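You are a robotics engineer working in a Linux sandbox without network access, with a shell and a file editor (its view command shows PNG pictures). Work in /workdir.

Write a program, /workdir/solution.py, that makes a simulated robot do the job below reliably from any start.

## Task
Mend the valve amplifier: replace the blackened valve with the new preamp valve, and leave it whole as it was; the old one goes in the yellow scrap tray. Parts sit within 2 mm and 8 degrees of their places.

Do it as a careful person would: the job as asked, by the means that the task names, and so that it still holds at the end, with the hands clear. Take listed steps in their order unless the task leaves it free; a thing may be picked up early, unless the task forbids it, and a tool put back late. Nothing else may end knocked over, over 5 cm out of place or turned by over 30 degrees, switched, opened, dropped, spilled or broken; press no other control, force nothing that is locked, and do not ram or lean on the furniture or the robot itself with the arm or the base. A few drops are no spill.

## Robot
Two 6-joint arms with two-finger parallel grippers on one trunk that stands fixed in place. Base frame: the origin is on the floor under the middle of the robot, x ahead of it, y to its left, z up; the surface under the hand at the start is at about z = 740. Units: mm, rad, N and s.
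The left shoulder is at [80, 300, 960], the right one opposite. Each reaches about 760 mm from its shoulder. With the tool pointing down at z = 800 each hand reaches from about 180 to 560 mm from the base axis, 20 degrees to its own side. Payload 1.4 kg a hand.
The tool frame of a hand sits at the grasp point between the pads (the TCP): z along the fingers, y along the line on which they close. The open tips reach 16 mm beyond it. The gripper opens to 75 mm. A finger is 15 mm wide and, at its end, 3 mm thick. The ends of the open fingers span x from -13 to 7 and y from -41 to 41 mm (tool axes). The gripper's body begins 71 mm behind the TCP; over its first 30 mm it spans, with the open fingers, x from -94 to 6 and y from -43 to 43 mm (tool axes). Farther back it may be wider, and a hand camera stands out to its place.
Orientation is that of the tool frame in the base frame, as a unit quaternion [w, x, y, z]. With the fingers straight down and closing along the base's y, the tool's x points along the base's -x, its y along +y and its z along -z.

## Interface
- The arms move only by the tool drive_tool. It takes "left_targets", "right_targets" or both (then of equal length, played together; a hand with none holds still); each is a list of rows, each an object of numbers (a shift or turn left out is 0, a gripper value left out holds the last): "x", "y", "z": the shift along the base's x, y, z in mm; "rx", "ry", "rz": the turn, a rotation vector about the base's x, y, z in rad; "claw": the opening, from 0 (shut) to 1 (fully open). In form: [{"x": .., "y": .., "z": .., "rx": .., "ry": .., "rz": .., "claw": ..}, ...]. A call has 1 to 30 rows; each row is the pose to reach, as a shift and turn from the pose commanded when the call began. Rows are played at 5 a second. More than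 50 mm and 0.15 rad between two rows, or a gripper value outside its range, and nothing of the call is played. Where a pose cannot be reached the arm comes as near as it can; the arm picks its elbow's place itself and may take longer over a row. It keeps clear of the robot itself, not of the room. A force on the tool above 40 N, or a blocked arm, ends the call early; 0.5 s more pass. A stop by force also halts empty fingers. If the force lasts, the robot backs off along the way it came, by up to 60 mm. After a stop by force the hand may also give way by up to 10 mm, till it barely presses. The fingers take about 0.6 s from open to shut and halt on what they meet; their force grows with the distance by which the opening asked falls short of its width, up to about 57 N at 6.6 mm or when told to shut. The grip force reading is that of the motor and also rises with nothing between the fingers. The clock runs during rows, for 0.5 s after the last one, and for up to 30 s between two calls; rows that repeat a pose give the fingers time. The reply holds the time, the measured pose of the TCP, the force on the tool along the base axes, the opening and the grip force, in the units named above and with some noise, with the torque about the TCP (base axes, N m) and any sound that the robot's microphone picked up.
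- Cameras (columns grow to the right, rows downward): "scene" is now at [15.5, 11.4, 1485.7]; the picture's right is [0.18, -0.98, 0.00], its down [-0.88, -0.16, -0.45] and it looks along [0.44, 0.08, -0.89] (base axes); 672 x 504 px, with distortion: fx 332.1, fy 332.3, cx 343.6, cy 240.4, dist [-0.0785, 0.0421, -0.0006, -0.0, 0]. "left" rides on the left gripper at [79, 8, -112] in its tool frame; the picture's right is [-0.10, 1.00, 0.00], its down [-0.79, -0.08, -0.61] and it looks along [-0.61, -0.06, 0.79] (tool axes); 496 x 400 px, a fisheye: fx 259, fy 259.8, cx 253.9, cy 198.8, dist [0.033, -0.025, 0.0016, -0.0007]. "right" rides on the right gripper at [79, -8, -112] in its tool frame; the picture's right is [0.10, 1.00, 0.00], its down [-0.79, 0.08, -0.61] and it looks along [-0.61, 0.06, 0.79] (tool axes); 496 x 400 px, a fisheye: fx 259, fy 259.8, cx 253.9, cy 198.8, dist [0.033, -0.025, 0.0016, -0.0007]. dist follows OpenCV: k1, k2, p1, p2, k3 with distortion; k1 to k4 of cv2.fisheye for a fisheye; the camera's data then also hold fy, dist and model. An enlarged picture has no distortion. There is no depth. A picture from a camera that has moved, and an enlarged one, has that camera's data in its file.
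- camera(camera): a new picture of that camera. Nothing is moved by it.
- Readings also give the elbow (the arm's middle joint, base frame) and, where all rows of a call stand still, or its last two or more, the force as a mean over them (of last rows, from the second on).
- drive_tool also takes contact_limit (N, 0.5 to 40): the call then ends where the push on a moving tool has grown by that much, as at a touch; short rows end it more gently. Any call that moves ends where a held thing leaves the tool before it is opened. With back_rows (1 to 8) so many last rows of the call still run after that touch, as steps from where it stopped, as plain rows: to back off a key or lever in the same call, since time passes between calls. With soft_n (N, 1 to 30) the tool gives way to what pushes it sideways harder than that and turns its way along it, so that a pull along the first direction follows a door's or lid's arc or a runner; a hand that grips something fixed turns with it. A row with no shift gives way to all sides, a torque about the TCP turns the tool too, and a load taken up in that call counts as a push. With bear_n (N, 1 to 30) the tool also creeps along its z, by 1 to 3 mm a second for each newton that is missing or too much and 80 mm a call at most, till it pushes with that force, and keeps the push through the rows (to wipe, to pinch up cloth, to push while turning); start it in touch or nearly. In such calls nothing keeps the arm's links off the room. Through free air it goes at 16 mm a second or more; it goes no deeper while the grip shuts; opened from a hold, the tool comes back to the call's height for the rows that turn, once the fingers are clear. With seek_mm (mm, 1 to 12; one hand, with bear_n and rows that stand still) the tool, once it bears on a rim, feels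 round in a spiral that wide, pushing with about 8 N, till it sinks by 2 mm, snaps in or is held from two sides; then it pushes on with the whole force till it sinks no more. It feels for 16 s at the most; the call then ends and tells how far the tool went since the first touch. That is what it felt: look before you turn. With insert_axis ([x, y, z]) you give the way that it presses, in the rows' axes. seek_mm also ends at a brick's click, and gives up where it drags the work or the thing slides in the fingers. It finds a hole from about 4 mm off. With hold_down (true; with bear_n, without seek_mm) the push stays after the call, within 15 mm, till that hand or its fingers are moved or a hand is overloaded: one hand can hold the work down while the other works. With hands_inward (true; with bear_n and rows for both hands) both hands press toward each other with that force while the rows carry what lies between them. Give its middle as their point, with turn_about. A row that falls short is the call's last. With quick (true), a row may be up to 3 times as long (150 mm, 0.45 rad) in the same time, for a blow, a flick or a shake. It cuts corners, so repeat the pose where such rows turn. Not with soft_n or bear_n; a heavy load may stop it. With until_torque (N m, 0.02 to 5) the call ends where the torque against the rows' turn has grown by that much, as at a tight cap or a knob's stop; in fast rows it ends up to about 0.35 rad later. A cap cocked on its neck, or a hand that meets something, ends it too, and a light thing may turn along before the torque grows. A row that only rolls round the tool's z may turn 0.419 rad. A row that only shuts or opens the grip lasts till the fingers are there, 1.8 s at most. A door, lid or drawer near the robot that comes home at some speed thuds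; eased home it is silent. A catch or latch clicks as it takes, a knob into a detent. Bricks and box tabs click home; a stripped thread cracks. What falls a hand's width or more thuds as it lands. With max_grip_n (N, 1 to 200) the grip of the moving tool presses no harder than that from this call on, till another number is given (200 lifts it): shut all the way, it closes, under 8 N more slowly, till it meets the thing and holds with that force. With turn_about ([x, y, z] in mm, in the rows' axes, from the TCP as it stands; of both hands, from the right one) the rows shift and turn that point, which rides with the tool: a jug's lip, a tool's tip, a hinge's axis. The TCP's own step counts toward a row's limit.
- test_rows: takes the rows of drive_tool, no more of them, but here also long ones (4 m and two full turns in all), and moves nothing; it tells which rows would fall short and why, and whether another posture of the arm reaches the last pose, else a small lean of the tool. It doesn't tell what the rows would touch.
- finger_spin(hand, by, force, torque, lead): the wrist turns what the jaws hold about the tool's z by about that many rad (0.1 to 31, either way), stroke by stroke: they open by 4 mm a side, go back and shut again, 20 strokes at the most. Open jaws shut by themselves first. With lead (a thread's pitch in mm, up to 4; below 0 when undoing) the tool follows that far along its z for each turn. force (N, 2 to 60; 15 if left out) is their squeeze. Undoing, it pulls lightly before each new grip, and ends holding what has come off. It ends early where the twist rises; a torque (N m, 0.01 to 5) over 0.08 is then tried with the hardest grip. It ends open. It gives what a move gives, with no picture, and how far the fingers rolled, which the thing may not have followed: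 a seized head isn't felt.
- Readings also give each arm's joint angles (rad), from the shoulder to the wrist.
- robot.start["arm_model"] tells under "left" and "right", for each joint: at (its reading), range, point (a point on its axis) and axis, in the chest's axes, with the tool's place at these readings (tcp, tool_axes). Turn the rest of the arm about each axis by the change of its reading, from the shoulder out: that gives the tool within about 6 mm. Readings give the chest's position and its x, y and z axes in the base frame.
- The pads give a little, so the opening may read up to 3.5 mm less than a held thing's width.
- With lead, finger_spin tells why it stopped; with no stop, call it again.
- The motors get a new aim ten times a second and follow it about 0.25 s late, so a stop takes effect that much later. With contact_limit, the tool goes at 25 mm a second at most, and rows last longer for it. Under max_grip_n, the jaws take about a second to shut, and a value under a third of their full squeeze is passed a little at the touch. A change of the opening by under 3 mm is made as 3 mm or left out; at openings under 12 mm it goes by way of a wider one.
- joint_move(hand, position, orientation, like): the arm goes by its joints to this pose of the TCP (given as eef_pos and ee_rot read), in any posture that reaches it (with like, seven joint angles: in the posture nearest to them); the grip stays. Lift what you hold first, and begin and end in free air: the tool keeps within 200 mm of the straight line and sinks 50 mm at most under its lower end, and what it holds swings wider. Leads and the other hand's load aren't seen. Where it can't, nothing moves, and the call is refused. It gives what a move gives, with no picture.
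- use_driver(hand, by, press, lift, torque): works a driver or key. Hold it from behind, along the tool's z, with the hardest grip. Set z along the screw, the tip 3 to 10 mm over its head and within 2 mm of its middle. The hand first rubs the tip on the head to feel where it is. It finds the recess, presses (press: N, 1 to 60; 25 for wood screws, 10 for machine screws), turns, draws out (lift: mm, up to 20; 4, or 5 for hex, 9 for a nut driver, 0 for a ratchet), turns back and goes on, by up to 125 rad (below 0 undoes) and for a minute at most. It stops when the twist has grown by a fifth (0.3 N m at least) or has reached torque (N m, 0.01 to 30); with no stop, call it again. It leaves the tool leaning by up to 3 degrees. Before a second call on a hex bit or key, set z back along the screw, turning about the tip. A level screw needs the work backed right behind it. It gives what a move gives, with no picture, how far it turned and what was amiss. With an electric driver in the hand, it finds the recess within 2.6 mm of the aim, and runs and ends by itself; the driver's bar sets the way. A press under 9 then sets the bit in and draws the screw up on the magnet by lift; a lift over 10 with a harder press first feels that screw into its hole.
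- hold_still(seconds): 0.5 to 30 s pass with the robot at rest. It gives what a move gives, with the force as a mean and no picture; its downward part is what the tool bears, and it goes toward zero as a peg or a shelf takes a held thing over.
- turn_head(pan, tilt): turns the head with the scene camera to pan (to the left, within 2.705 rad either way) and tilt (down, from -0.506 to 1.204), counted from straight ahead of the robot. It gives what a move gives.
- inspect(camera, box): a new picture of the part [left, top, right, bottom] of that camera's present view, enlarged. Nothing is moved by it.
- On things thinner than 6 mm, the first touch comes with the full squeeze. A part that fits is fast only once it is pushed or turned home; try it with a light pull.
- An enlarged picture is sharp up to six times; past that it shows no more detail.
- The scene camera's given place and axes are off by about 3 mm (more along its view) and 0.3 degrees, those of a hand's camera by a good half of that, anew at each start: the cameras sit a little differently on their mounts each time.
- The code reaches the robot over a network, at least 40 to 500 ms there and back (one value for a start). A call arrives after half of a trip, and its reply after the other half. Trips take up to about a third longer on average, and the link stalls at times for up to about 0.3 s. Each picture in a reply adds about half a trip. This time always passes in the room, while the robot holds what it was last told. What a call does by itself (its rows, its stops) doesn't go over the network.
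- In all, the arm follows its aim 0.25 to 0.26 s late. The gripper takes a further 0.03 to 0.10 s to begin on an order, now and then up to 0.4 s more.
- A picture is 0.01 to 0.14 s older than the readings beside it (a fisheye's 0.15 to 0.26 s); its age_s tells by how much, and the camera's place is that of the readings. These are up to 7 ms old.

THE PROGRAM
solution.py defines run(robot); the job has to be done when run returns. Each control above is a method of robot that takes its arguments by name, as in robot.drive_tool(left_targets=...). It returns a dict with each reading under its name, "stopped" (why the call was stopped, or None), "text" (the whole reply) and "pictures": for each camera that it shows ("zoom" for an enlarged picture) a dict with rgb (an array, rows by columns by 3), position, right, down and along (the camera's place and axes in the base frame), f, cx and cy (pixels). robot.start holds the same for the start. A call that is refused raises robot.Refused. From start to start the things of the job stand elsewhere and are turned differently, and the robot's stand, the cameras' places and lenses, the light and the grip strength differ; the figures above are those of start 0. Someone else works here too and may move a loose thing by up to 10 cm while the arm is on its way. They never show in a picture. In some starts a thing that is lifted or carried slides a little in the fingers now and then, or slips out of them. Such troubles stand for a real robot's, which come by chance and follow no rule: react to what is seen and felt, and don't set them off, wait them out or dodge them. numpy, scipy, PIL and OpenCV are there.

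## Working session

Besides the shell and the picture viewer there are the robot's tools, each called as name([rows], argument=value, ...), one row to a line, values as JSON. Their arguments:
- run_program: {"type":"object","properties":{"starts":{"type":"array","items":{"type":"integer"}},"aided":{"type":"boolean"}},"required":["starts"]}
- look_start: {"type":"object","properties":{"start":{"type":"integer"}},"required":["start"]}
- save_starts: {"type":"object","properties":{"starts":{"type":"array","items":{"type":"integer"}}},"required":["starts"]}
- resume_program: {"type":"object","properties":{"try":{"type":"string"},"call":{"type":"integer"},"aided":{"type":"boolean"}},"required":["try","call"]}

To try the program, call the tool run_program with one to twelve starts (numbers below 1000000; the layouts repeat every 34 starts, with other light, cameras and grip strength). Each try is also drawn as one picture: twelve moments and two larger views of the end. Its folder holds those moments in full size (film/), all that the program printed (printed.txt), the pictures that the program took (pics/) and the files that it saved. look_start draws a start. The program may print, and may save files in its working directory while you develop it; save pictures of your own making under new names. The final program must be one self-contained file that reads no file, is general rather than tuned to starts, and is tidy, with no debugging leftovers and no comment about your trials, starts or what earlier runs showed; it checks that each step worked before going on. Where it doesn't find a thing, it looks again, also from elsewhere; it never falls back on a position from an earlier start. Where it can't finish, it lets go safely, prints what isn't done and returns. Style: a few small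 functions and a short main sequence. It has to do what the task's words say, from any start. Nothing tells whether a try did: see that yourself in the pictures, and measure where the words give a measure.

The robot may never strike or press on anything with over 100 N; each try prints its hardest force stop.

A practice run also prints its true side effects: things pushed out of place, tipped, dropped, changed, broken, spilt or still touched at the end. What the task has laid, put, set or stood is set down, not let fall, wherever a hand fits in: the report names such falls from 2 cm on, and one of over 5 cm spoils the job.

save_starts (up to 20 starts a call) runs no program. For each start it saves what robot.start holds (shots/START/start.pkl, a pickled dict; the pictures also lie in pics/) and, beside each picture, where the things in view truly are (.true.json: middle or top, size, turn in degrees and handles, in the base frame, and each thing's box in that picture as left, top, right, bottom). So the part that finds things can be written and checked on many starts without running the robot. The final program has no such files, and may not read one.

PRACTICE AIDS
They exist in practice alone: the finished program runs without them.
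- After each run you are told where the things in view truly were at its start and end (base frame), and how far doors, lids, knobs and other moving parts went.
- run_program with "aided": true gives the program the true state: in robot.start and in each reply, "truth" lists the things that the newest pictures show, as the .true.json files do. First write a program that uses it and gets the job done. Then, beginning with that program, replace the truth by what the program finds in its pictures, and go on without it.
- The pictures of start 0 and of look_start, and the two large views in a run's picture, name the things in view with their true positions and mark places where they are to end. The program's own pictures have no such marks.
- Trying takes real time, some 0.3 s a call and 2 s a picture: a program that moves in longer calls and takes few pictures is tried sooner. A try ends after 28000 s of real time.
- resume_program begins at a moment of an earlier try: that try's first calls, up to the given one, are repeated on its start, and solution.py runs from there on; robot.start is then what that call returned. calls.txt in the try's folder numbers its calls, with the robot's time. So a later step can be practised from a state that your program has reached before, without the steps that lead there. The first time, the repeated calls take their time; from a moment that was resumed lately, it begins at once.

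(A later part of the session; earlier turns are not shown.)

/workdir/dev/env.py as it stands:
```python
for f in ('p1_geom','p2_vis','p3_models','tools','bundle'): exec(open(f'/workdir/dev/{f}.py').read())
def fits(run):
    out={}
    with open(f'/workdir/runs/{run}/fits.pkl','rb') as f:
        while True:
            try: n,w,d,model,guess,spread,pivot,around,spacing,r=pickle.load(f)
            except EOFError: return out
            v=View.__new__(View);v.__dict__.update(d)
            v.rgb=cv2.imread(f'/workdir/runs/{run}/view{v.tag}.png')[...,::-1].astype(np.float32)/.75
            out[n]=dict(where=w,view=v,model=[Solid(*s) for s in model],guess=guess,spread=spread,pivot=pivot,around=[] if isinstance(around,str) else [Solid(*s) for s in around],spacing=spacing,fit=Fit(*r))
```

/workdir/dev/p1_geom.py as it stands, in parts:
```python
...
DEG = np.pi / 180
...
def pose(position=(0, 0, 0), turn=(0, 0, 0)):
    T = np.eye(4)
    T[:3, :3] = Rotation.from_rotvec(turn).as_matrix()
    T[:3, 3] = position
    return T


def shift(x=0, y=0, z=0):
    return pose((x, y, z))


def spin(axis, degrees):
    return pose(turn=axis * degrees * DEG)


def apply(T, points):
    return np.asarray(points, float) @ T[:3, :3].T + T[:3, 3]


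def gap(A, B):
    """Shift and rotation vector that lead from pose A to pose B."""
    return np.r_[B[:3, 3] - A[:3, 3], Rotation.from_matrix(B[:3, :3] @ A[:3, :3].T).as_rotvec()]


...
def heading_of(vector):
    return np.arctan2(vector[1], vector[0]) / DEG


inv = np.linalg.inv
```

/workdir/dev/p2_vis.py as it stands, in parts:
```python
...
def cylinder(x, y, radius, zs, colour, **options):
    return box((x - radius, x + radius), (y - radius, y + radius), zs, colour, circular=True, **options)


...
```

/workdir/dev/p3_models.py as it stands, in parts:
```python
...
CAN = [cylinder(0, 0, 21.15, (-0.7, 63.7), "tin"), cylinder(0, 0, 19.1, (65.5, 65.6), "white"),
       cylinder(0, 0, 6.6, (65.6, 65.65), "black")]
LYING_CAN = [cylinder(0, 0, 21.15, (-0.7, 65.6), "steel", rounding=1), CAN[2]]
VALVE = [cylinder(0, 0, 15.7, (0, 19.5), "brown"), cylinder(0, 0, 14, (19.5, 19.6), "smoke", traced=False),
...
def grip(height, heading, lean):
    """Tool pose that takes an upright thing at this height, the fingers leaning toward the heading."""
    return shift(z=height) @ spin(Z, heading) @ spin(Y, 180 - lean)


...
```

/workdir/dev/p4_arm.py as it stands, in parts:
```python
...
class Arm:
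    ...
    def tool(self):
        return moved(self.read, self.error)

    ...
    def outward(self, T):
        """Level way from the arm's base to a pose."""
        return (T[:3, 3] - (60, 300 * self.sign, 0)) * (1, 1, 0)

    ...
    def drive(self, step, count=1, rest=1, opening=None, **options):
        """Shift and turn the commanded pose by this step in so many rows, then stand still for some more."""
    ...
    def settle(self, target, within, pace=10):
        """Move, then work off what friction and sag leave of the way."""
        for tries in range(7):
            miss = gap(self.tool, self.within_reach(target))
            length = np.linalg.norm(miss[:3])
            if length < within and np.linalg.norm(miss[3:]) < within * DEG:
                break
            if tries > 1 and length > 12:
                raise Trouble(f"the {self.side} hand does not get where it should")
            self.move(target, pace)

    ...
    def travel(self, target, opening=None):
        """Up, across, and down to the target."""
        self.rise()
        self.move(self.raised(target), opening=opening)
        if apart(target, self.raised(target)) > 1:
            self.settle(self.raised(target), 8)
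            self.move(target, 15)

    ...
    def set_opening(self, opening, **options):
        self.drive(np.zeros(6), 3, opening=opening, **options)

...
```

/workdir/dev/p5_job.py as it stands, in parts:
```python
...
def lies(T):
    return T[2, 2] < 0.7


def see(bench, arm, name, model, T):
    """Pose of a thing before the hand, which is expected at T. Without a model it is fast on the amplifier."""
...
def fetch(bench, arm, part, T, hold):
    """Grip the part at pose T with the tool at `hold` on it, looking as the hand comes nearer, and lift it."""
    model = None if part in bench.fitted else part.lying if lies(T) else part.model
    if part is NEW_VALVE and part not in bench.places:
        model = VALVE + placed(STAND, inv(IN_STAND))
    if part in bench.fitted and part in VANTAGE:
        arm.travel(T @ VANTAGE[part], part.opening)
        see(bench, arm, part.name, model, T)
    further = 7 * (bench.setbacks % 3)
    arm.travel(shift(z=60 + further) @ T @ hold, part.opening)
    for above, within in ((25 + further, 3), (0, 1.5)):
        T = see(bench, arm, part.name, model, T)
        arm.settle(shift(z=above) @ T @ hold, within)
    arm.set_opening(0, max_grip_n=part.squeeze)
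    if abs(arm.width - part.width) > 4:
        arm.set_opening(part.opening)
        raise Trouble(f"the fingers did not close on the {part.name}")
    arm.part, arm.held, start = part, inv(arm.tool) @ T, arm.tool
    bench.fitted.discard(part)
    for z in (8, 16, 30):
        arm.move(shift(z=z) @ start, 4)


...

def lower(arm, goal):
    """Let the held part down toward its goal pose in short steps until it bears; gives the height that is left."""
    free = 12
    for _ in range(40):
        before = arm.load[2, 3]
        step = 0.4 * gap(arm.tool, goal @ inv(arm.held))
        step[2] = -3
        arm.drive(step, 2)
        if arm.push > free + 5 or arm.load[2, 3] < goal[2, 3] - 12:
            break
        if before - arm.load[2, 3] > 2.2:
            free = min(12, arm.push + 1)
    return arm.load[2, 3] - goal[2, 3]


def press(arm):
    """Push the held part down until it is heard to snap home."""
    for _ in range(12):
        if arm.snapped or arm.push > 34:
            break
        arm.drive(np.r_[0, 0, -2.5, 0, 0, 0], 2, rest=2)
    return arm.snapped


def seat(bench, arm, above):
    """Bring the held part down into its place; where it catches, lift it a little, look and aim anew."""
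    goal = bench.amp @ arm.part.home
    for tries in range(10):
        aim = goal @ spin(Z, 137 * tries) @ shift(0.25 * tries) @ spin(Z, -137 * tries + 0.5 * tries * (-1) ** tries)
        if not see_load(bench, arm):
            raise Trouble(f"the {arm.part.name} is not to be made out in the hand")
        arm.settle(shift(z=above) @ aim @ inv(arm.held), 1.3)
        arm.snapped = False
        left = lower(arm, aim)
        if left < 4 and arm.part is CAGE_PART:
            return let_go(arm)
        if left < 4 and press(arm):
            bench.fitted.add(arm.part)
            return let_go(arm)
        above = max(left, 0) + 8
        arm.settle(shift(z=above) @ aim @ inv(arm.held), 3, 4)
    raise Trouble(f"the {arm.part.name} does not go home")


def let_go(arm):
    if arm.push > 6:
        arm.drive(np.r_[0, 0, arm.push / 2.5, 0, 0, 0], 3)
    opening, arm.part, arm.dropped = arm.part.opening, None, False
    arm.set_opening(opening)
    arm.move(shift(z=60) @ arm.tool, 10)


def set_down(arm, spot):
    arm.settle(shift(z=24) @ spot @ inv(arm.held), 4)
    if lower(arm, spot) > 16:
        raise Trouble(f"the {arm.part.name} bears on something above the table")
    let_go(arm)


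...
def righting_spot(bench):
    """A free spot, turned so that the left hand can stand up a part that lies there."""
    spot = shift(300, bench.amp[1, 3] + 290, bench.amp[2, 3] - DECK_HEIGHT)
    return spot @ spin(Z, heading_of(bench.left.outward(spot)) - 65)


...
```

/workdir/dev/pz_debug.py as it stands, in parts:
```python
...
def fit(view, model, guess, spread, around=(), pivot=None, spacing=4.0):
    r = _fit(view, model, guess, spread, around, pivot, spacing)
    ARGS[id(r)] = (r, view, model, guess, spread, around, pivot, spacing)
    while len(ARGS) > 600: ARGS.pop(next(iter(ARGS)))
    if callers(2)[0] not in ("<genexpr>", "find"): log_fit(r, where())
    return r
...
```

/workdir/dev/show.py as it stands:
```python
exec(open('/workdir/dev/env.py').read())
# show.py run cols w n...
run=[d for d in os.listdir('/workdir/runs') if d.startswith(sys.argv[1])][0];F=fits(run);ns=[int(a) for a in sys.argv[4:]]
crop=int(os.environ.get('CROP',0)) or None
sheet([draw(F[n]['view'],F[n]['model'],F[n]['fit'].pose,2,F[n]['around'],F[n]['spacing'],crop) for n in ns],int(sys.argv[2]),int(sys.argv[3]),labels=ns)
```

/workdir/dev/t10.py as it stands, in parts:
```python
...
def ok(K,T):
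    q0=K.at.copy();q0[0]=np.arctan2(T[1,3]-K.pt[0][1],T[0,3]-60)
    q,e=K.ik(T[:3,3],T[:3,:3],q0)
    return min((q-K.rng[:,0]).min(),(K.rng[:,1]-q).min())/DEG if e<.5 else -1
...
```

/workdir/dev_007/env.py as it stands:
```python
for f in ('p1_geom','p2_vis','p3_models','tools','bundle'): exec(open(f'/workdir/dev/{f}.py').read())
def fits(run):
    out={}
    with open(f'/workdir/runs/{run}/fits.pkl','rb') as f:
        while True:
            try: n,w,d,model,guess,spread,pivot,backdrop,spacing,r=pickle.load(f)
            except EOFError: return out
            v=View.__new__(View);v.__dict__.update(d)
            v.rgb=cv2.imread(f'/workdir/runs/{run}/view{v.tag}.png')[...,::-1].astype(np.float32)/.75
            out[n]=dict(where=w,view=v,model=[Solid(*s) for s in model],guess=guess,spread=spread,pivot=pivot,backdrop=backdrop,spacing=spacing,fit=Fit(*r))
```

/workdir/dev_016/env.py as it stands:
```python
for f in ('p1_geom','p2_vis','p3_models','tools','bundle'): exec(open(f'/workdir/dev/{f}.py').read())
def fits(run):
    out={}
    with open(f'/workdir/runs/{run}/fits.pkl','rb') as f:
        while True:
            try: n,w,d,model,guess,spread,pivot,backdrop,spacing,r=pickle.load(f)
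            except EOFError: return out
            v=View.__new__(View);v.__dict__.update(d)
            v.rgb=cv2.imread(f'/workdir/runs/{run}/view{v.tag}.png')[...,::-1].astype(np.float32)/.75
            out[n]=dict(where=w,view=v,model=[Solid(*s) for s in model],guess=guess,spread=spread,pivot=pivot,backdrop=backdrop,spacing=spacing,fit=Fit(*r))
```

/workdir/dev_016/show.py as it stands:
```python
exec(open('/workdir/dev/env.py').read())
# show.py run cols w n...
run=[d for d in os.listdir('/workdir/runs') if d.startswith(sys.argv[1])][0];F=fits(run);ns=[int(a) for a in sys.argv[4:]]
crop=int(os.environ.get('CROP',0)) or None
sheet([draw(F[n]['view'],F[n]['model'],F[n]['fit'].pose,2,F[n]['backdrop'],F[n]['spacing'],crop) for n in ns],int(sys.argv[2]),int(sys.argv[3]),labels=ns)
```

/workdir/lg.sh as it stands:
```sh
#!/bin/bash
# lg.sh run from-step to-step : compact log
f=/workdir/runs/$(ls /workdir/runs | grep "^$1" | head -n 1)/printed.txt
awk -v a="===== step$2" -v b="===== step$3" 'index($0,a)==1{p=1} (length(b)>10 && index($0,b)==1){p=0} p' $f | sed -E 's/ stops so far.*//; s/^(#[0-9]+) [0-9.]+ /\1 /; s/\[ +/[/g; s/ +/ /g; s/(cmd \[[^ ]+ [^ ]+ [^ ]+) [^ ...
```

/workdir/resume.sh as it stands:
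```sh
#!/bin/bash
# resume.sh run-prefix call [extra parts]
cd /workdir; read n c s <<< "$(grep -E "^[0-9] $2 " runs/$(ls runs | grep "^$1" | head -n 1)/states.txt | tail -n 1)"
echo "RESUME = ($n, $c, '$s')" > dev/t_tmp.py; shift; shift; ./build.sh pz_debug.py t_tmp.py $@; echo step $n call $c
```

View /workdir/runs/019_start12/film.png

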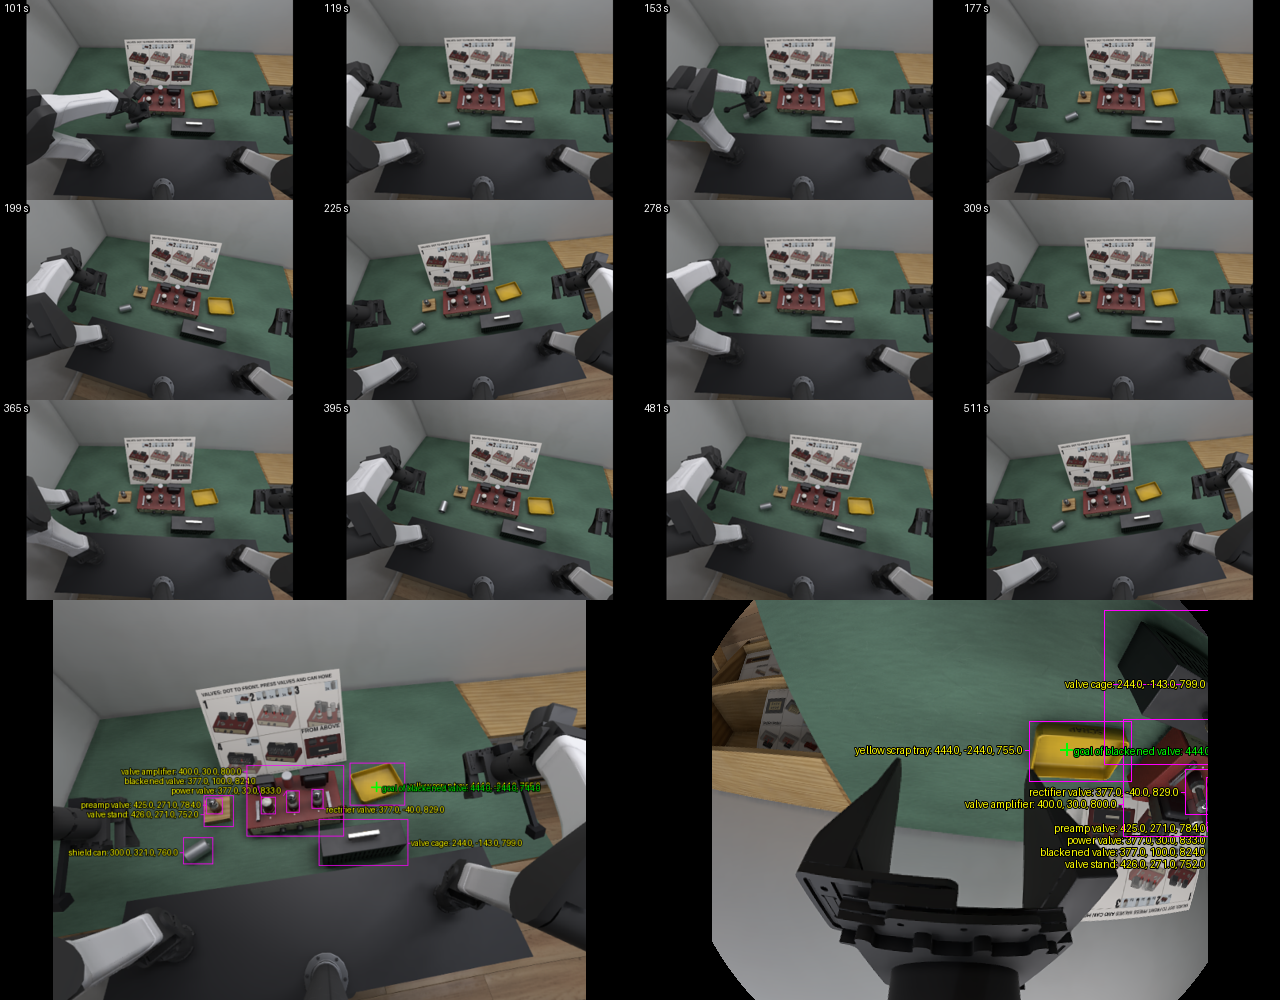

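```bash
cd /workdir && ./lg.sh 019_start12 1 | cut -c1-200 | sed -n '113,$p' | grep -vE "anchor<|lower<|park<|survey<" | head -n 110
```

```text
#150 l move<settle<fetch [298.9 329.9 782.7] cmd [12.8 1.7 -41.6] short [0.5 -0.4 0.6] F [0.1 0.4 0.8] w 58.1 0.0
 fit53 see<fetch [316.3 295.3 753.8 -87.9 49.7 91.6] d [-2.3 0.4 1.2 3. 1.9 0.9] share 0.45 n 51
#152 l move<settle<fetch [297.2 329.5 762.5] cmd [-2.1 -0.7 -20.7] short [-0.4 -0.3 -0.5] F [-0.8 0.6 1.6] w 58.1 0.0
#153 l set_opening<fetch [298.6 329.5 762.1] cmd [0. 0. 0.] short [-1.4 0. 0.4] F [-2.4 0.6 1.1] w 40.3 28.0
#154 l move<fetch [297.6 328.8 768.8] cmd [0. 0. 8.] short [1. 0.7 1.3] F [0.1 0.6 -2.1] w 40.3 28.2
#155 l move<fetch [299. 330.3 777.6] cmd [1. 0.7 9.3] short [-0.4 -0.8 0.5] F [0.2 -0.7 -2.3] w 40.3 28.4
#156 l move<fetch [298.7 330.7 793.2] cmd [-0.4 -0.8 14.5] short [-0.1 -1.2 -1.1] F [1.4 -0.8 -2.9] w 40.3 28.9
#157 l move<rise<travel<lay_ready [300.1 330. 911.6] cmd [0. 0. 118.8] short [-1.4 0.7 0.4] F [-0.1 -0.1 -3.4] w 40.3 28.6
#158 l move<travel<lay_ready [282.2 350.6 910.3] cmd [-16.3 18.7 -2.1] short [1.6 -1.9 -0.8] F [2.6 1.2 -0.6] w 40.3 28.0
#159 l move<travel<lay_ready [303.1 313.4 909.8] cmd [19.5 -36.4 -1.] short [-1.4 0.8 -0.5] F [3.3 0.8 -0.4] w 40.1 27.5
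#160 l move<travel<lay_ready [299. 314.1 829.3] cmd [-1.4 0.8 -81.] short [2.7 0.1 -0.5] F [0.1 -0.4 0.7] w 40.1 27.7
#161 l move<settle<set_down<lay_ready [303.3 315.8 792.3] cmd [2.7 0.1 -36.5] short [-1.6 -1.6 0.5] F [-0.2 -0.1 0.8] w 40.1 27.9
#168 l let_go<set_down<lay_ready [302.7 312.7 777.5] cmd [0. 0. 4.6] short [-1.9 0.6 2.5] F [-0.8 0.4 -2.8] w 40.1 27.9
#169 l set_opening<let_go<set_down<lay_ready [302.9 312.9 778.1] cmd [0. 0. 0.] short [-0.2 -0.2 -0.6] F [2.2 -0.1 -3.1] w 58.1 0.0
#170 l move<let_go<set_down<lay_ready [303. 313.1 838.2] cmd [0. 0. 60.] short [-0.1 -0.2 -0.1] F [1.1 0.2 -1.9] w 58.1 0.1
--- survey step1 after call 170
 truth shield [290, 304, 760] 119 90
 fit56 best<look_for<locate [277.7 333. 759. 47.4 80.7 -47.4] d [-18.2 -3.4 -3.7 0. 0. 28.9] share 0.82 n 118
#177 l move<travel<fetch [297.8 295.9 947.7] cmd [29.2 -122.1 -2.] short [-0.8 2.7 2.3] F [-2.5 0.9 0.1] w 58.1 0.0
#178 l move<travel<fetch [293.7 297.9 827.8] cmd [-0.8 2.7 -122.7] short [3.3 0.7 -2.8] F [0. 0.3 1.8] w 58.1 0.0
 fit60 see<fetch [276.4 338.9 759. 48. 81.5 -46.8] d [-1.4 5.9 -0. 1.1 0.3 0.1] share 0.71 n 69
#180 l move<settle<fetch [296.7 306.2 789.3] cmd [2. 6.5 -38.6] short [-1. -1.8 -0.1] F [-2.5 1.3 1.3] w 58.1 0.1
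 fit64 see<fetch [276. 339.2 756.7 47. 81.2 -46.2] d [-0.4 0.2 -2.3 -0.6 -0.4 1. ] share 0.89 n 77
#182 l move<settle<fetch [296.3 307.9 770.8] cmd [-0.8 -1.2 -26.9] short [-0.4 -2.9 -8.4] F [-3.8 -4.2 17.4] w 57.8 0.0
#183 l move<settle<fetch [294.4 308.1 768.8] cmd [-0.4 -2.9 -8.4] short [1.5 -3.1 -6.4] F [-2.9 -7.3 26. ] w 57.6 0.1
#184 l move<settle<fetch [294. 307.8 766.9] cmd [1.5 -3.1 -6.4] short [1.9 -2.8 -4.5] F [-5.4 -8. 30.4] w 57.4 0.1
#185 l move<settle<fetch [293.6 307.7 765.2] cmd [1.9 -2.8 -4.5] short [2.3 -2.7 -2.8] F [-5.3 -5.6 31.2] w 57.6 0.0
#186 l move<settle<fetch [293.9 307.4 765.1] cmd [2.3 -2.7 -2.8] short [2. -2.4 -2.7] F [-4.7 -6.2 32.2] w 57.6 0.1
#187 l move<settle<fetch [294.1 306.7 764. ] cmd [2. -2.4 -2.7] short [1.8 -1.7 -1.6] F [-4.5 -2.6 33.7] w 57.8 0.1
#188 l move<settle<fetch [294.9 306.3 763.3] cmd [1.8 -1.7 -1.6] short [1. -1.3 -0.9] F [-6.1 -0.6 37. ] w 57.8 0.1
#189 l set_opening<fetch [300.9 308.3 761.1] cmd [0. 0. 0.] short [-6. -2. 2.2] F [-2.4 1.1 32. ] w 40.7 28.1
#190 l move<fetch [303.8 307.2 763.7] cmd [0. 0. 8.] short [-2.9 1.1 5.4] F [2.3 -0.5 22.8] w 40.5 27.5
#191 l move<fetch [303.9 305.1 766.4] cmd [-2.9 1.1 13.4] short [-3. 3.2 10.7] F [1.6 1.4 3.2] w 40.3 25.4
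#192 l move<fetch [302.5 294.1 779.2] cmd [-3. 3.2 24.7] short [-1.6 14.2 11.9] F [1.3 -0.2 -2.7] w 40.3 26.1
#193 l move<rise<travel<stand_up [303.2 294.8 911.1] cmd [0. 0. 132.2] short [-0.7 -0.7 0.3] F [-0.3 -0.7 -2.8] w 40.3 25.9
#194 l move<travel<stand_up [301.1 329.3 922.9] cmd [-0.3 32.8 10.8] short [1.8 -1.7 -1.] F [-0.7 -3.1 -1.3] w 40.3 26.2
#195 l move<travel<stand_up [301.5 326. 841. ] cmd [1.8 -1.7 -82.2] short [1.4 1.6 -0.3] F [0.6 -0.6 2.1] w 40.3 26.3
#196 l move<settle<set_down<stand_up [301.9 327.6 804.9] cmd [1.4 1.6 -36.3] short [1. -0. -0.2] F [-0.3 0.1 0.4] w 40.3 26.0
#206 l let_go<set_down<stand_up [305.6 325.2 785.1] cmd [0. 0. 4.2] short [0.1 -0.7 2.9] F [0.4 1.3 -0.8] w 40.3 25.4
#207 l set_opening<let_go<set_down<stand_up [303.7 327.3 783.4] cmd [0. 0. 0.] short [1.9 -2.1 1.7] F [0.7 -0.8 -0.2] w 58.1 0.1
#208 l move<let_go<set_down<stand_up [303.5 326.4 842.6] cmd [0. 0. 60.] short [0.2 0.9 0.8] F [-0.4 1. -1.8] w 58.1 0.1
--- survey step1 after call 208
 truth preamp [423, 268, 784] 4 0; shield [300, 302, 773] 122 0; stand [424, 268, 752] 3 0
 fit67 best<look_for<locate [302.9 302. 740.9 0. 0. -69.6] d [0.1 -1. -0.6 0. 0. 0.1] share 0.98 n 85
#215 l move<travel<fetch [300.9 303.7 948.3] cmd [31.8 -119.2 -2.4] short [2. -1.7 1.7] F [-2.8 -0.6 -1. ] w 58.1 0.0
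#216 l move<travel<fetch [300.3 302.9 837.3] cmd [2. -1.7 -111.4] short [2.6 -0.9 -0.4] F [-0.2 -0.2 1.5] w 58.1 0.1
 fit69 see<fetch [302.2 304.8 741.9 -0.1 -0.1 -69.3] d [-0.7 2.8 1. -0.1 0. 0.3] share 0.96 n 58
#218 l move<settle<fetch [307.7 301.5 804.8] cmd [9.8 8.4 -31.2] short [-5.5 3.4 -1.9] F [0.2 -0.1 1.7] w 58.1 0.1
#219 l move<settle<fetch [301.4 305.1 801.9] cmd [-5.5 3.4 -1.9] short [0.8 -0.2 1.] F [-3.2 -1.2 0.6] w 58.1 0.0
 truth shield [293, 336, 760] 4 90
 fit71 see<fetch [305. 308.3 741.1 -0.1 -0. -69.3] d [2.8 3.6 -0.8 0. 0. -0. ] share 0.00 n 3
Setback: the shield can is not to be seen where it was looked for.
--- survey step1 after call 220
 fit74 best<look_for<locate [264. 336. 758.1 -3.3 90. 3.3] d [-0.8 19.3 -4.8 -0. -0. -26. ] share 0.48 n 95
 fit75 best<look_for<locate [264.4 336.3 757.6 -3.3 90. 3.3] d [1.2 -1.3 -5.3 -0. 0. 4. ] share 0.74 n 108
 fit76 best<look_for<locate [264.2 336.3 757.7 -3.2 90. 3.2] d [-0.4 -1.2 -5.3 -0. 0. 3.9] share 0.48 n 95
 fit77 best<locate [264.4 336.3 757.6 -3.3 90. 3.3] d [1.2 -1.3 -5.3 -0. 0. 4. ] share 0.74 n 108
#229 l move<travel<fetch [305.2 338.4 950.6] cmd [36.7 -80.5 -0.2] short [-1.4 0.8 -0.6] F [-4.2 0.2 -1.7] w 58.1 0.1
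#230 l move<travel<fetch [302.7 341.2 830.9] cmd [-1.4 0.8 -120.] short [1.1 -2. -0.3] F [0.7 -1.2 1.6] w 58.1 0.1
 fit79 see<fetch [263.3 336.5 759. -3.5 89.9 3.5] d [-1.2 0.2 1.4 0. -0. 0.3] share 0.79 n 79
#232 l move<settle<fetch [302.8 340.3 797.3] cmd [1.4 -2.1 -38.] short [-0.1 -0.7 -0.2] F [-1.1 0. 1.7] w 58.1 0.0
 fit81 see<fetch [262.4 335.4 759.9 -3.8 89.9 3.8] d [-0.9 -1.1 0.8 -0. 0. 0.4] share 0.78 n 75
#234 l move<settle<fetch [302. 339.6 765.9] cmd [-1. -2.1 -30.7] short [-0.3 -0.8 -0.] F [0. 0.1 1.6] w 58.1 0.1
#235 l set_opening<fetch [302.2 339.3 765.8] cmd [0. 0. 0.] short [-0.2 0.3 0.1] F [-1.6 -0.4 1.7] w 40.3 27.7
#236 l move<fetch [301.9 339.1 771.1] cmd [0. 0. 8.] short [0.3 0.2 2.7] F [0.4 0.4 -2.2] w 40.3 27.0
#237 l move<fetch [302.2 339. 781.6] cmd [0.3 0.2 10.7] short [0. 0.3 0.2] F [0.1 0.9 -2.2] w 40.3 27.1
#238 l move<fetch [303.1 340.2 796.4] cmd [0. 0.3 14.2] short [-0.9 -0.9 -0.6] F [0.2 0. -2.3] w 40.3 26.6
#239 l move<rise<travel<lay_ready [303. 339.7 909.9] cmd [0. 0. 113.] short [0.1 0.5 -0.5] F [0.1 0.2 -2. ] w 40.3 27.2
#240 l move<travel<lay_ready [284.5 349.4 910. ] cmd [-19.3 9.9 -0.7] short [-0.8 0.2 -0.8] F [2.3 0. -0.3] w 40.3 26.7
#241 l move<travel<lay_ready [302.1 313.6 909.5] cmd [19.7 -34.2 -0.9] short [2.1 1.6 -0.4] F [1.5 -0.2 -1.5] w 40.3 26.5
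#242 l move<travel<lay_ready [303.5 314.9 829.4] cmd [2.1 1.6 -80.7] short [0.7 0.3 -0.6] F [-0.4 0.3 1.3] w 40.3 27.1
#243 l move<settle<set_down<lay_ready [305.1 315.9 793. ] cmd [0.7 0.3 -36.6] short [-0.9 -0.7 -0.2] F [-1.2 0.2 1.2] w 40.3 27.0
#254 l let_go<set_down<lay_ready [304.7 315.6 766.3] cmd [0. 0. 6.2] short [-1.5 0.2 4.6] F [-0.1 -0.1 -1.2] w 40.1 26.9
#255 l set_opening<let_go<set_down<lay_ready [304.9 315.7 766.7] cmd [0. 0. 0.] short [-0.2 -0.1 -0.4] F [1.5 -1. -1.8] w 58.1 0.2
#256 l move<let_go<set_down<lay_ready [305.3 316. 827.8] cmd [0. 0. 60.] short [-0.4 -0.3 -1.1] F [-0.5 -0.6 -1.7] w 58.1 0.1
--- survey step1 after call 256
 truth shield [300, 321, 760] -61 90
 fit84 best<look_for<locate [288.1 351.4 759.4 47.5 80.6 -47.5] d [-17.3 -3. -3.6 0. 0. 28.8] share 0.79 n 117
#263 l move<travel<fetch [309.7 313.7 949.9] cmd [40.2 -102.2 -1.] short [-2.5 3.2 0.1] F [-3.5 1.4 -0.1] w 58.1 0.1
#264 l move<travel<fetch [306.3 318.9 834.7] cmd [-2.5 3.2 -117.5] short [0.9 -2. -2.3] F [-0.9 1.1 1. ] w 58.1 0.0
 fit88 see<fetch [276.8 348.8 754.7 46. 82.1 -47.8] d [-11.3 -2.6 -4.7 -0.3 1.5 1. ] share 0.61 n 61
#266 l move<settle<fetch [298.2 316.4 793.7] cmd [-9.6 -4.3 -42.3] short [-1.5 -1.8 -1.3] F [0. 1.1 1.1] w 58.1 0.0
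 fit92 see<fetch [276.4 347.9 756.2 45.7 82. -47.6] d [-0.3 -0.8 1.5 -0.2 -0. 0.3] share 0.74 n 70
#268 l move<settle<fetch [294.3 316. 772.6] cmd [-1.7 -2.5 -31.8] short [2.2 -2.1 -10.7] F [-3.5 -3. 22.6] w 57.8 0.0
#269 l move<settle<fetch [291.8 317.1 769.7] cmd [2.2 -2.1 -10.7] short [4.7 -3.2 -7.8] F [-3.4 -5.7 30.6] w 57.6 0.1
#270 l move<settle<fetch [291.4 317.4 767.9] cmd [4.7 -3.2 -7.8] short [5.1 -3.5 -6.] F [-4.9 -7.9 36.1] w 57.4 0.1
#271 l move<settle<fetch [294.3 316.8 773.2] cmd [5.1 -3.5 -6.] short [2.2 -2.9 -11.3] F [-1. -4. 16.] w 58.0 0.0 stopped in row 2 (left hand): the force on the tool passed its limit at 42 N (the read
Setback: the left arm was stopped: stopped in row 2 (left hand): the force on the passed its limit at 42 N (the readings are from after the stop); the commanded is now the measured one.
--- survey step1 after call 271
 truth preamp [424, 269, 784] 4 0; stand [425, 269, 752] 3 0
 fit95 best<look_for<locate [287.5 349.3 759. 47.4 80.7 -47.4] d [-17.9 -5.1 -3.4 0. -0. 28.9] share 0.83 n 122
#278 l move<travel<fetch [307.7 312.6 949.9] cmd [39.9 -106. -1.1] short [-0.9 2.2 0.1] F [-2.5 0.4 0.2] w 58.1 0.0
#279 l move<travel<fetch [305.2 316.6 839.8] cmd [-0.9 2.2 -111.] short [1.6 -1.8 -0.9] F [-1.8 0.3 0.4] w 58.1 0.0
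 fit99 see<fetch [276.2 348.1 754.9 45.6 82. -47.5] d [-11.3 -1.2 -4. -0.5 1.4 1.2] share 0.80 n 73
#281 l move<settle<fetch [298.8 315.7 802.1] cmd [-8.9 -2.5 -40.1] short [-2.5 -1.6 -2.4] F [-0.9 0.8 2. ] w 58.1 0.1
#282 l move<settle<fetch [295.7 313.5 798.7] cmd [-2.5 -1.6 -2.4] short [0.6 0.6 1.] F [-1.5 1.6 2.2] w 58.1 0.1
 fit103 see<fetch [276.8 348.1 758. 46.1 82.3 -47.5] d [0.6 -0. 3.1 0.4 0.2 -0.3] share 0.84 n 73
#284 l move<settle<fetch [293.9 314.8 773.1] cmd [1. 0.4 -35.3] short [2.8 -0.9 -9.7] F [-3. -4.1 21.5] w 57.8 0.0
#285 l move<settle<fetch [291.9 316.3 771.1] cmd [2.8 -0.9 -9.7] short [4.8 -2.4 -7.7] F [-3.2 -6.4 29.6] w 57.6 0.1
#286 l move<settle<fetch [292.7 317.3 768.5] cmd [4.8 -2.4 -7.7] short [4. -3.4 -5.1] F [-4.9 -5.5 32.6] w 57.6 0.0
#287 l move<settle<fetch [294.1 316.8 767.8] cmd [4. -3.4 -5.1] short [2.6 -2.9 -4.4] F [-7.6 -5.2 38.1] w 57.4 0.1
#288 l move<settle<fetch [295.2 316.9 774.3] cmd [2.6 -2.9 -4.4] short [1.5 -3. -10.9] F [-1.6 -3. 16.1] w 58.0 0.0 stopped in row 2 (left hand): the force on the tool passed its limit at 42 N (the re
Setback: the left arm was stopped: stopped in row 2 (left hand): the force on the passed its limit at 42 N (the readings are from after the stop); the commanded is now the measured one.
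Not done: take the shield can off; put the blackened valve in the scrap tray; press the new valve into its socket; press the shield can back on; put the cage back on.
t 511.2 cpu 56
 
```

```bash
cd /workdir && cat dev/t10.py; cat dev/kin.py
```

```text
import sys;sys.path.insert(0,'dev')
import kin
exec(open('/workdir/dev/env.py').read())
st=pickle.load(open('shots/0/start.pkl','rb'));L=kin.Kin(st,'left');R=kin.Kin(st,'right')
def ok(K,T):
    q0=K.at.copy();q0[0]=np.arctan2(T[1,3]-K.pt[0][1],T[0,3]-60)
    q,e=K.ik(T[:3,3],T[:3,:3],q0)
    return min((q-K.rng[:,0]).min(),(K.rng[:,1]-q).min())/DEG if e<.5 else -1
if __name__=='__main__':
  print('straight down, margin deg: rows r, cols rel heading, at z=765 / 900')
  for r in (130,160,200,300,400,440,470,500,530):
    print(r,[ '%d/%d'%tuple(ok(L,shift(60+r,300)@grip(z,h,0)) for z in(765,900)) for h in(-110,-90,-45,0,45,90,110)])
  print('righting')
  for x in(260,290,320):
    for y in (270,420):
      rad=np.arctan2(y-300,x-60)/DEG
      for off in(-50,-65,-80):
        print(x,y,off,[ '%d/%d'%tuple(ok(L,shift(x,y)@grip(z,rad+off,l)) for z in(770,860)) for l in(-35,-10,20,45,55)],int(ok(L,shift(x,y)@grip(770,rad+off+180,0))))
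  print('stand, lean 55')
  for x,y in((425,230),(425,400),(480,270),(530,230),(530,400)):
      rad=np.arctan2(y-300,x-60)/DEG
      print(x,y,[ '%d/%d'%tuple(ok(L,shift(x,y)@grip(z,rad+off,55)) for z in(800,880)) for off in(0,-30,-50,-65)])
import numpy as np, pickle
from scipy.spatial.transform import Rotation as Rot
def rot(v): return Rot.from_rotvec(v).as_matrix()
def rotvec(R): return Rot.from_matrix(R).as_rotvec()
class Kin:
    def __init__(s,start,hand):
        m=start['arm_model'][hand]; c=np.array(start['chest position'])
        k=[0,1,3,4,5,6]
        s.at=np.array(m['at'])[k]; s.rng=np.array(m['range'])[k]; s.pt=np.array(m['point'])[k]+c; s.ax=np.array(m['axis'])[k]
        s.ax/=np.linalg.norm(s.ax,axis=1)[:,None]
        s.p=np.array(m['tcp'])+c; s.R=Rot.from_matrix(np.array(m['tool_axes']).T).as_matrix()
    def fk(s,q):
        R=np.eye(3);t=np.zeros(3);A=[];P=[]
        for i in range(6):
            a=R@s.ax[i];p=R@s.pt[i]+t;A.append(a);P.append(p)
            Q=rot(a*(q[i]-s.at[i]));R=Q@R;t=Q@(t-p)+p
        p=R@s.p+t;A=np.array(A);P=np.array(P)
        return p,R@s.R,np.vstack([np.cross(A,p-P).T,A.T]),P
    def ik(s,p,R,q=None):
        q=s.at.copy() if q is None else q.copy()
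        for i in range(100):
            pp,RR,J,_=s.fk(q);e=np.r_[p-pp,200*rotvec(R@RR.T)];J[3:]*=200
            if np.linalg.norm(e)<.05:break
            d=np.linalg.solve(J.T@J+30*np.eye(6),J.T@e);d*=min(1,.3/abs(d).max())
            q=np.clip(q+d,s.rng[:,0],s.rng[:,1])
        return q,np.linalg.norm(e)
DOWN=np.diag([-1.,1,-1])
def pose(yaw,lean=0):
    # lean>0: fingers point toward heading 'yaw'
    return rot([0,0,np.radians(yaw)])@rot([0,-np.radians(lean),0])@DOWN
if __name__=='__main__':
    st=pickle.load(open('shots/0/start.pkl','rb'));L=Kin(st,'left');Rr=Kin(st,'right')
    np.set_printoptions(precision=2,suppress=True,linewidth=150)
    def ok(K,p,R):
        q,e=K.ik(np.array(p,float),R)
        m=min((q-K.rng[:,0]).min(),(K.rng[:,1]-q).min())
        return f'{m:.2f}' if e<.5 else ' -- '
    amps=[(377,-20),(377,130),(427,-20),(427,80),(477,30),(477,80),(477,-20),(477,130)]
    print(amps)
    for name,K,yaw in(('L',L,-90),('R',Rr,90),('L',L,90),('R',Rr,-90)):
      for lean in(-30,0,15,30,45,60):
        print('cage',name,yaw,lean,[ok(K,(x,y,912),pose(yaw,lean))+'/'+ok(K,(x,y,1005),pose(yaw,lean)) for x,y in amps])
    for name,K,yaws in(('L',L,(0,-30)),('R',Rr,(30,45,60))):
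     for yaw in yaws:
      for lean in(0,15,30,45,60):
        print('can',name,yaw,lean,[ok(K,(x,y+70,845),pose(yaw,lean))+'/'+ok(K,(x,y+70,925),pose(yaw,lean)) for x,y in amps])
```

```bash
cd /workdir && cat > dev/t22.py <<'EOF'
exec(open('/workdir/dev/t10.py').read().split("if __name__")[0])
for x in(260,290,320):
    for y in (270,420):
      rad=np.arctan2(y-300,x-60)/DEG
      for off in(50,65,80):
        # can top toward rad+off; slanted grip = lean -35 toward it
        print(x,y,off,[ '%d/%d'%tuple(ok(L,shift(x,y)@grip(z,rad+off,l)) for z in(770,900)) for l in(-35,-10,0,20,45,55)],int(ok(L,shift(x,y)@grip(770,rad+off+180,0))))
print('straight down')
for r in (130,160,200,300,400,440):
    print(r,[ '%d/%d'%tuple(ok(L,shift(60+r,300)@grip(z,h,0)) for z in(765,950)) for h in(-115,-90,-45,0,45,90,115)])
EOF
python3 dev/t22.py; CROP=60 python3 dev/show.py 019_start12 3 500 2 8 12 56 60 64 75 79 84
```

```text
260 270 50 ['36/11', '38/25', '31/30', '18/37', '9/27', '9/24'] -1
260 270 65 ['42/15', '35/27', '29/30', '20/34', '18/27', '14/14'] 15
260 270 80 ['44/20', '30/28', '26/30', '23/30', '7/7', '-1/-1'] 23
260 420 50 ['32/8', '46/25', '38/31', '25/41', '14/30', '13/26'] -1
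260 420 65 ['39/14', '42/27', '36/31', '27/36', '24/32', '22/22'] 13
260 420 80 ['48/20', '37/29', '34/31', '30/31', '12/12', '-1/-1'] 28
290 270 50 ['32/8', '46/25', '38/31', '25/41', '14/30', '12/26'] -1
290 270 65 ['39/14', '42/27', '36/31', '27/36', '24/32', '21/21'] 13
290 270 80 ['48/20', '37/29', '33/31', '30/31', '12/12', '-1/-1'] 28
290 420 50 ['28/6', '52/24', '45/30', '31/42', '19/34', '17/29'] -1
290 420 65 ['35/12', '49/26', '43/30', '34/37', '29/35', '27/27'] 12
290 420 80 ['45/19', '44/28', '40/31', '34/32', '15/15', '3/3'] 27
320 270 50 ['27/5', '52/24', '46/30', '32/42', '20/34', '17/30'] -1
320 270 65 ['35/12', '49/26', '43/30', '34/37', '30/36', '27/27'] 12
320 270 80 ['45/19', '44/28', '41/31', '35/32', '15/15', '4/4'] 27
320 420 50 ['24/2', '49/22', '52/29', '38/42', '25/38', '22/33'] -1
320 420 65 ['32/9', '52/25', '50/30', '40/37', '35/38', '31/31'] 11
320 420 80 ['42/18', '50/28', '46/30', '35/32', '17/17', '7/7'] 26
straight down
130 ['5/8', '9/11', '15/14', '17/15', '15/14', '9/11', '5/8']
160 ['11/12', '15/14', '21/16', '24/17', '21/16', '15/14', '11/12']
200 ['15/15', '24/17', '31/18', '33/19', '31/18', '24/17', '15/15']
300 ['11/11', '36/18', '56/17', '56/17', '56/17', '36/18', '11/11']
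400 ['8/8', '34/11', '43/6', '40/4', '42/6', '34/11', '8/8']
440 ['8/8', '33/4', '35/-1', '32/-1', '35/-1', '33/4', '8/8']
```

View /workdir/pics/a.png

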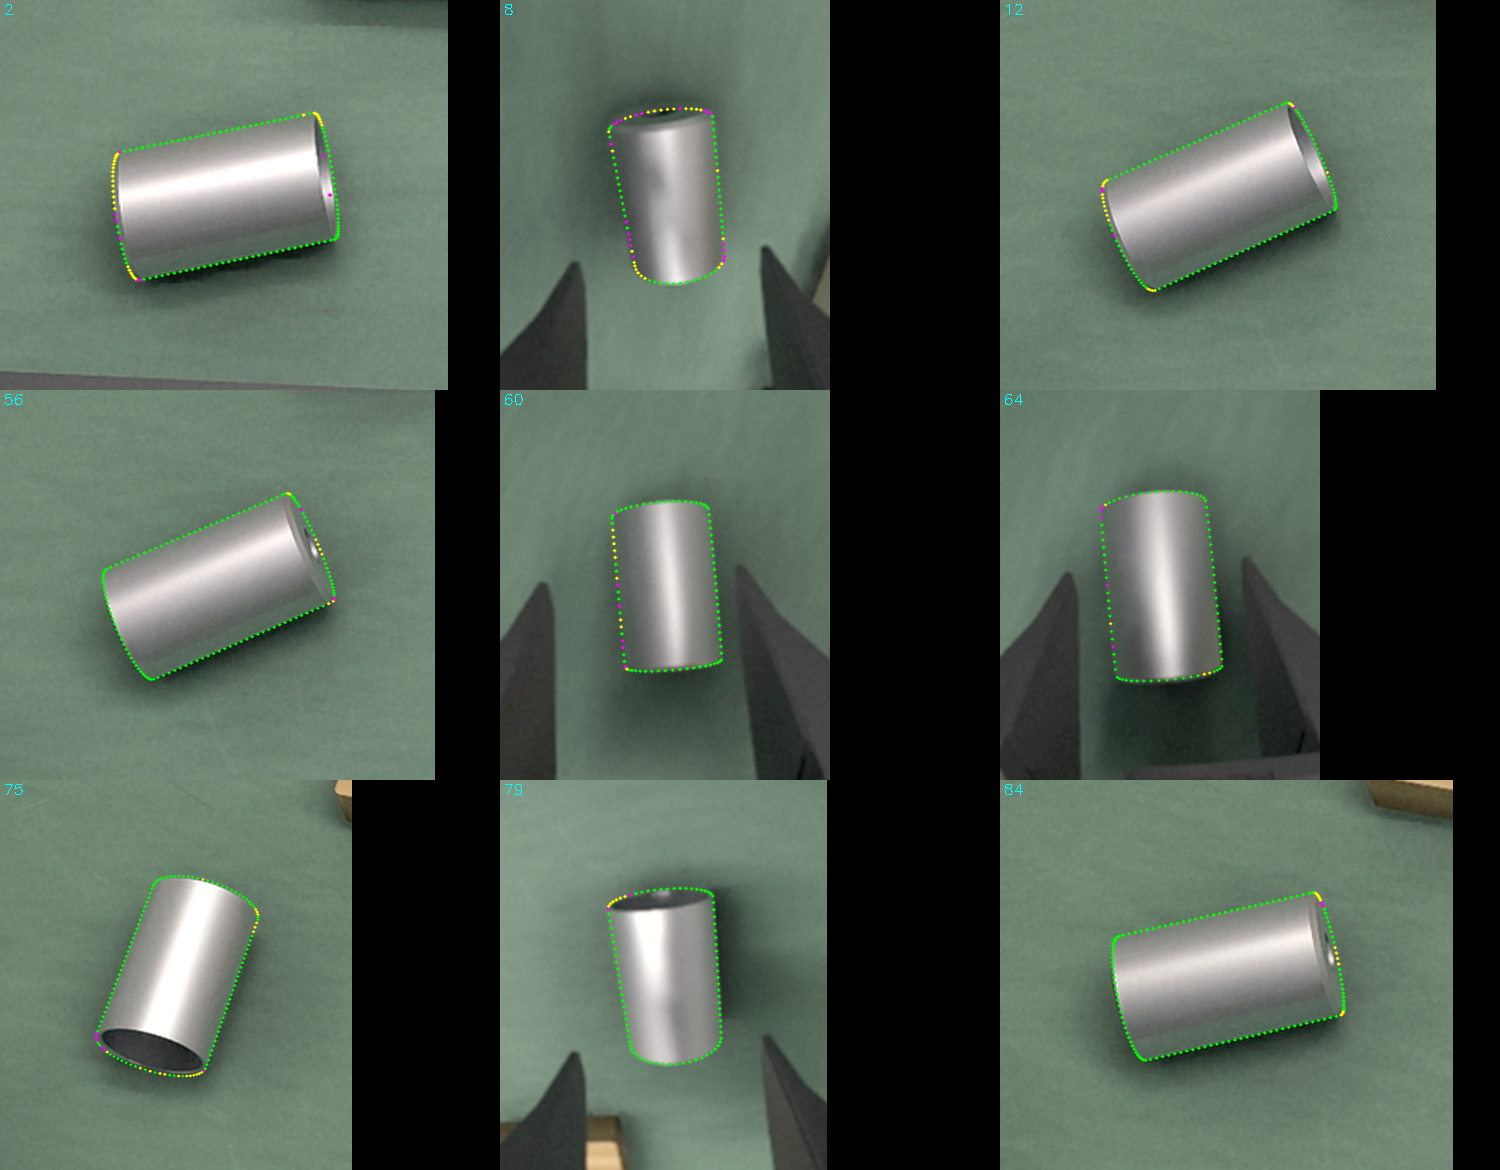

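```bash
cd /workdir && cat > dev/t21.py <<'EOF'
exec(open('/workdir/dev/env.py').read())
F=fits('019_start12');G=fits('017_start12')
flip=shift(z=65)@spin(X,180)
cases=[(F[2],1),(F[8],1),(F[10],1),(F[12],0),(F[16],0),(F[56],0),(F[60],0),(F[64],0),(F[75],0),(F[79],0),(F[84],0),(G[25],0),(G[30],0),(G[27],0),(G[46],0)]
def body(c,r=21.15,rn=0): return [cylinder(0,0,r,(-0.7,63.7),c,rounding=rn),cylinder(0,0,r-2,(63.7,65.6),c,rounding=0)]
for name,M in dict(old=LYING_CAN,a=body('steel')+[CAN[2],cylinder(0,0,20,(-.8,-.75),'grey')],b=body('steel',20.6)+[CAN[2],cylinder(0,0,20,(-.8,-.75),'grey')],
   c=[cylinder(0,0,20.8,(-0.7,65),'steel',rounding=1.5),cylinder(0,0,6.6,(65,65.05),'black'),cylinder(0,0,20,(-.8,-.75),'grey')],d=body('mica',20.6)+[CAN[2],cylinder(0,0,20,(-.8,-.75),'black')]).items():
    out=[]
    for f,rev in cases:
        T=f['fit'].pose@(flip if rev else np.eye(4))
        rs=[fit(f['view'],M,T@k,f['spread'],f['around'],apply(T,(0,0,32)) if f['spacing']==2 else f['pivot'],f['spacing']) for k in (np.eye(4),flip)]
        out.append('%.2f:%d/%d z%d'%(rs[0].share,rs[0].share*rs[0].count,rs[1].share*rs[1].count,apply(rs[0].pose,(0,0,32))[2]-760))
    print(name,*out,sep=' | ')
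EOF
python3 dev/t21.py
```

```text
old | 0.53:52/54 z-4 | 0.38:18/17 z-9 | 0.35:17/10 z-1 | 0.71:78/76 z-4 | 0.45:27/37 z-21 | 0.86:105/105 z-2 | 0.67:45/45 z-1 | 0.83:60/60 z-3 | 0.89:106/83 z-7 | 0.79:62/52 z0 | 0.80:94/94 z-2 | 0.61:62/62 z-4 | 0.58:58/58 z-3 | 0.36:17/22 z-6 | 0.47:26/4 z0
a | 0.49:51/39 z-4 | 0.43:21/37 z-9 | 0.39:19/22 z0 | 0.59:65/59 z-4 | 0.57:38/28 z-21 | 0.74:99/56 z-2 | 0.67:54/41 z-1 | 0.71:56/36 z-2 | 0.73:119/93 z-4 | 0.89:80/60 z0 | 0.71:95/69 z-2 | 0.52:54/53 z-4 | 0.47:48/46 z-4 | 0.39:20/25 z-6 | 0.41:21/18 z-2
b | 0.39:36/35 z0 | 0.45:25/26 z-8 | 0.35:15/19 z0 | 0.61:67/62 z-1 | 0.55:37/30 z-21 | 0.73:98/67 z1 | 0.82:73/52 z0 | 0.77:64/36 z-1 | 0.69:106/109 z0 | 0.88:76/65 z3 | 0.70:94/69 z1 | 0.52:52/44 z-1 | 0.49:48/43 z0 | 0.45:27/28 z-5 | 0.44:24/24 z-1
c | 0.45:44/63 z0 | 0.48:30/24 z-7 | 0.40:22/15 z0 | 0.59:67/69 z-1 | 0.54:38/33 z-18 | 0.67:86/48 z1 | 0.78:65/55 z0 | 0.80:65/38 z-1 | 0.72:91/110 z-3 | 0.90:86/66 z0 | 0.68:88/57 z1 | 0.45:43/66 z0 | 0.37:34/70 z0 | 0.40:22/20 z-9 | 0.40:21/23 z-1
d | 0.43:39/32 z0 | 0.39:21/30 z-8 | 0.40:20/20 z0 | 0.60:64/55 z-1 | 0.43:23/37 z-21 | 0.60:73/67 z1 | 0.70:55/39 z0 | 0.59:45/37 z-1 | 0.66:99/57 z0 | 0.88:76/40 z3 | 0.59:73/67 z1 | 0.46:43/47 z-1 | 0.42:40/41 z0 | 0.37:20/32 z-5 | 0.32:15/26 z0
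```

```bash
cd /workdir && python3 - <<'EOF'
p='dev/p3_models.py';s=open(p).read()
s=s.replace('''LYING_CAN = [cylinder(0, 0, 21.15, (-0.7, 65.6), "steel", rounding=1), CAN[2]]''','''LYING_CAN = [cylinder(0, 0, 21.15, (-0.7, 63.7), "steel"), cylinder(0, 0, 19.1, (63.7, 65.6), "steel"),
             cylinder(0, 0, 20, (-0.8, -0.75), "grey"), CAN[2]]''')
open(p,'w').write(s)
p='dev/p4_arm.py';s=open(p).read()
s=s.replace('''            if tries > 1 and length > 12:
''','''            if tries > 1 and length > 12 or tries and self.push > 20:
''')
open(p,'w').write(s)
p='dev/p5_job.py';s=open(p).read()
old=s[s.index("    further = 7 * (bench.setbacks % 3)"):s.index("    arm.set_opening(0, max_grip_n=part.squeeze)")]
new='''    further = 7 * (bench.setbacks % 3)
    arm.travel(shift(z=60 + further) @ T @ hold, part.opening + 10 * (part not in bench.fitted))
    for above in (60 + further, 25 + further):
        arm.settle(shift(z=above) @ T @ hold, 5)
        T = see(bench, arm, part.name, model, T)
        arm.settle(shift(z=above) @ T @ hold, 3)
    if lies(T):
        lower(arm, T @ hold, beyond=-1.5)
        ease_off(arm)
    else:
        arm.settle(T @ hold, 1.5)
'''
s=s.replace(old,new)
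old=s[s.index("def lower(arm, goal):"):s.index("def press(arm):")]
new='''def lower(arm, goal, beyond=12):
    """Let the hand down to the goal and beyond it in short steps, until it bears; gives the height that is left."""
    free = 12
    for _ in range(40):
        before = arm.tool[2, 3]
        step = 0.4 * gap(arm.tool, goal)
        step[2] = -3
        arm.drive(step, 2)
        if arm.push > free + 5 or arm.tool[2, 3] < goal[2, 3] - beyond:
            break
        if before - arm.tool[2, 3] > 2.2:
            free = min(12, arm.push + 1)
    return arm.tool[2, 3] - goal[2, 3]


def ease_off(arm):
    if arm.push > 6:
        arm.drive(np.r_[0, 0, arm.push / 2.5, 0, 0, 0], 3)


'''
s=s.replace(old,new)
s=s.replace('''    if arm.push > 6:
        arm.drive(np.r_[0, 0, arm.push / 2.5, 0, 0, 0], 3)
    opening, arm.part''','''    ease_off(arm)
    opening, arm.part''')
s=s.replace("left = lower(arm, aim)","left = lower(arm, aim @ inv(arm.held))").replace("if lower(arm, spot) > 16:","if lower(arm, spot @ inv(arm.held)) > 16:")
s=s.replace("heading_of(bench.left.outward(spot)) - 65)","heading_of(bench.left.outward(spot)) + 65)")
s=s.replace("spot = shift(300, bench.amp[1, 3] + 290,","spot = shift(290, bench.amp[1, 3] + 290,")
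open(p,'w').write(s)
EOF
./resume.sh 017_start12 66
```

```text
step 1 call 66
```

resume_program(try="017_start12", call=66, aided=true)

```text
start 12: the program ran to its end; ended at 641 s after 355 calls; force stops 0; side effects: none; picture: runs/020_start12/film.png
truly, at the start (base frame, mm): valve cage middle [377.0, 30.0, 861.0], turned -90.0 degrees; preamp valve middle [423.0, 269.0, 784.0], turned -87.0 degrees; power valve middle [377.0, 30.0, 833.0], turned -90.0 degrees; rectifier valve middle [377.0, -40.0, 829.0], turned -90.0 degrees; shield can middle [377.0, 100.0, 835.0], turned -90.0 degrees; yellow scrap tray top [444.0, -244.0, 744.0], turned -80.0 degrees; valve stand middle [423.0, 269.0, 752.0], turned -87.0 degrees; yellow scrap tray middle [444.0, -244.0, 755.0], turned -80.0 degrees; valve amplifier middle [400.0, 30.0, 800.0], turned -90.0 degrees; leaflet middle [642.0, 49.0, 873.0], turned -86.0 degrees
truly, at the end (base frame, mm): valve cage middle [378.0, 29.0, 861.0], turned -90.0 degrees; power valve middle [377.0, 30.0, 833.0], turned -90.0 degrees; rectifier valve middle [377.0, -40.0, 829.0], turned -90.0 degrees; shield can middle [377.0, 100.0, 835.0], turned -140.0 degrees; blackened valve middle [453.0, -247.0, 760.0], turned -79.0 degrees; yellow scrap tray top [444.0, -244.0, 744.0], turned -80.0 degrees; valve stand middle [424.0, 269.0, 752.0], turned -87.0 degrees; yellow scrap tray middle [444.0, -244.0, 755.0], turned -80.0 degrees; valve amplifier middle [400.0, 30.0, 800.0], turned -90.0 degrees
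```

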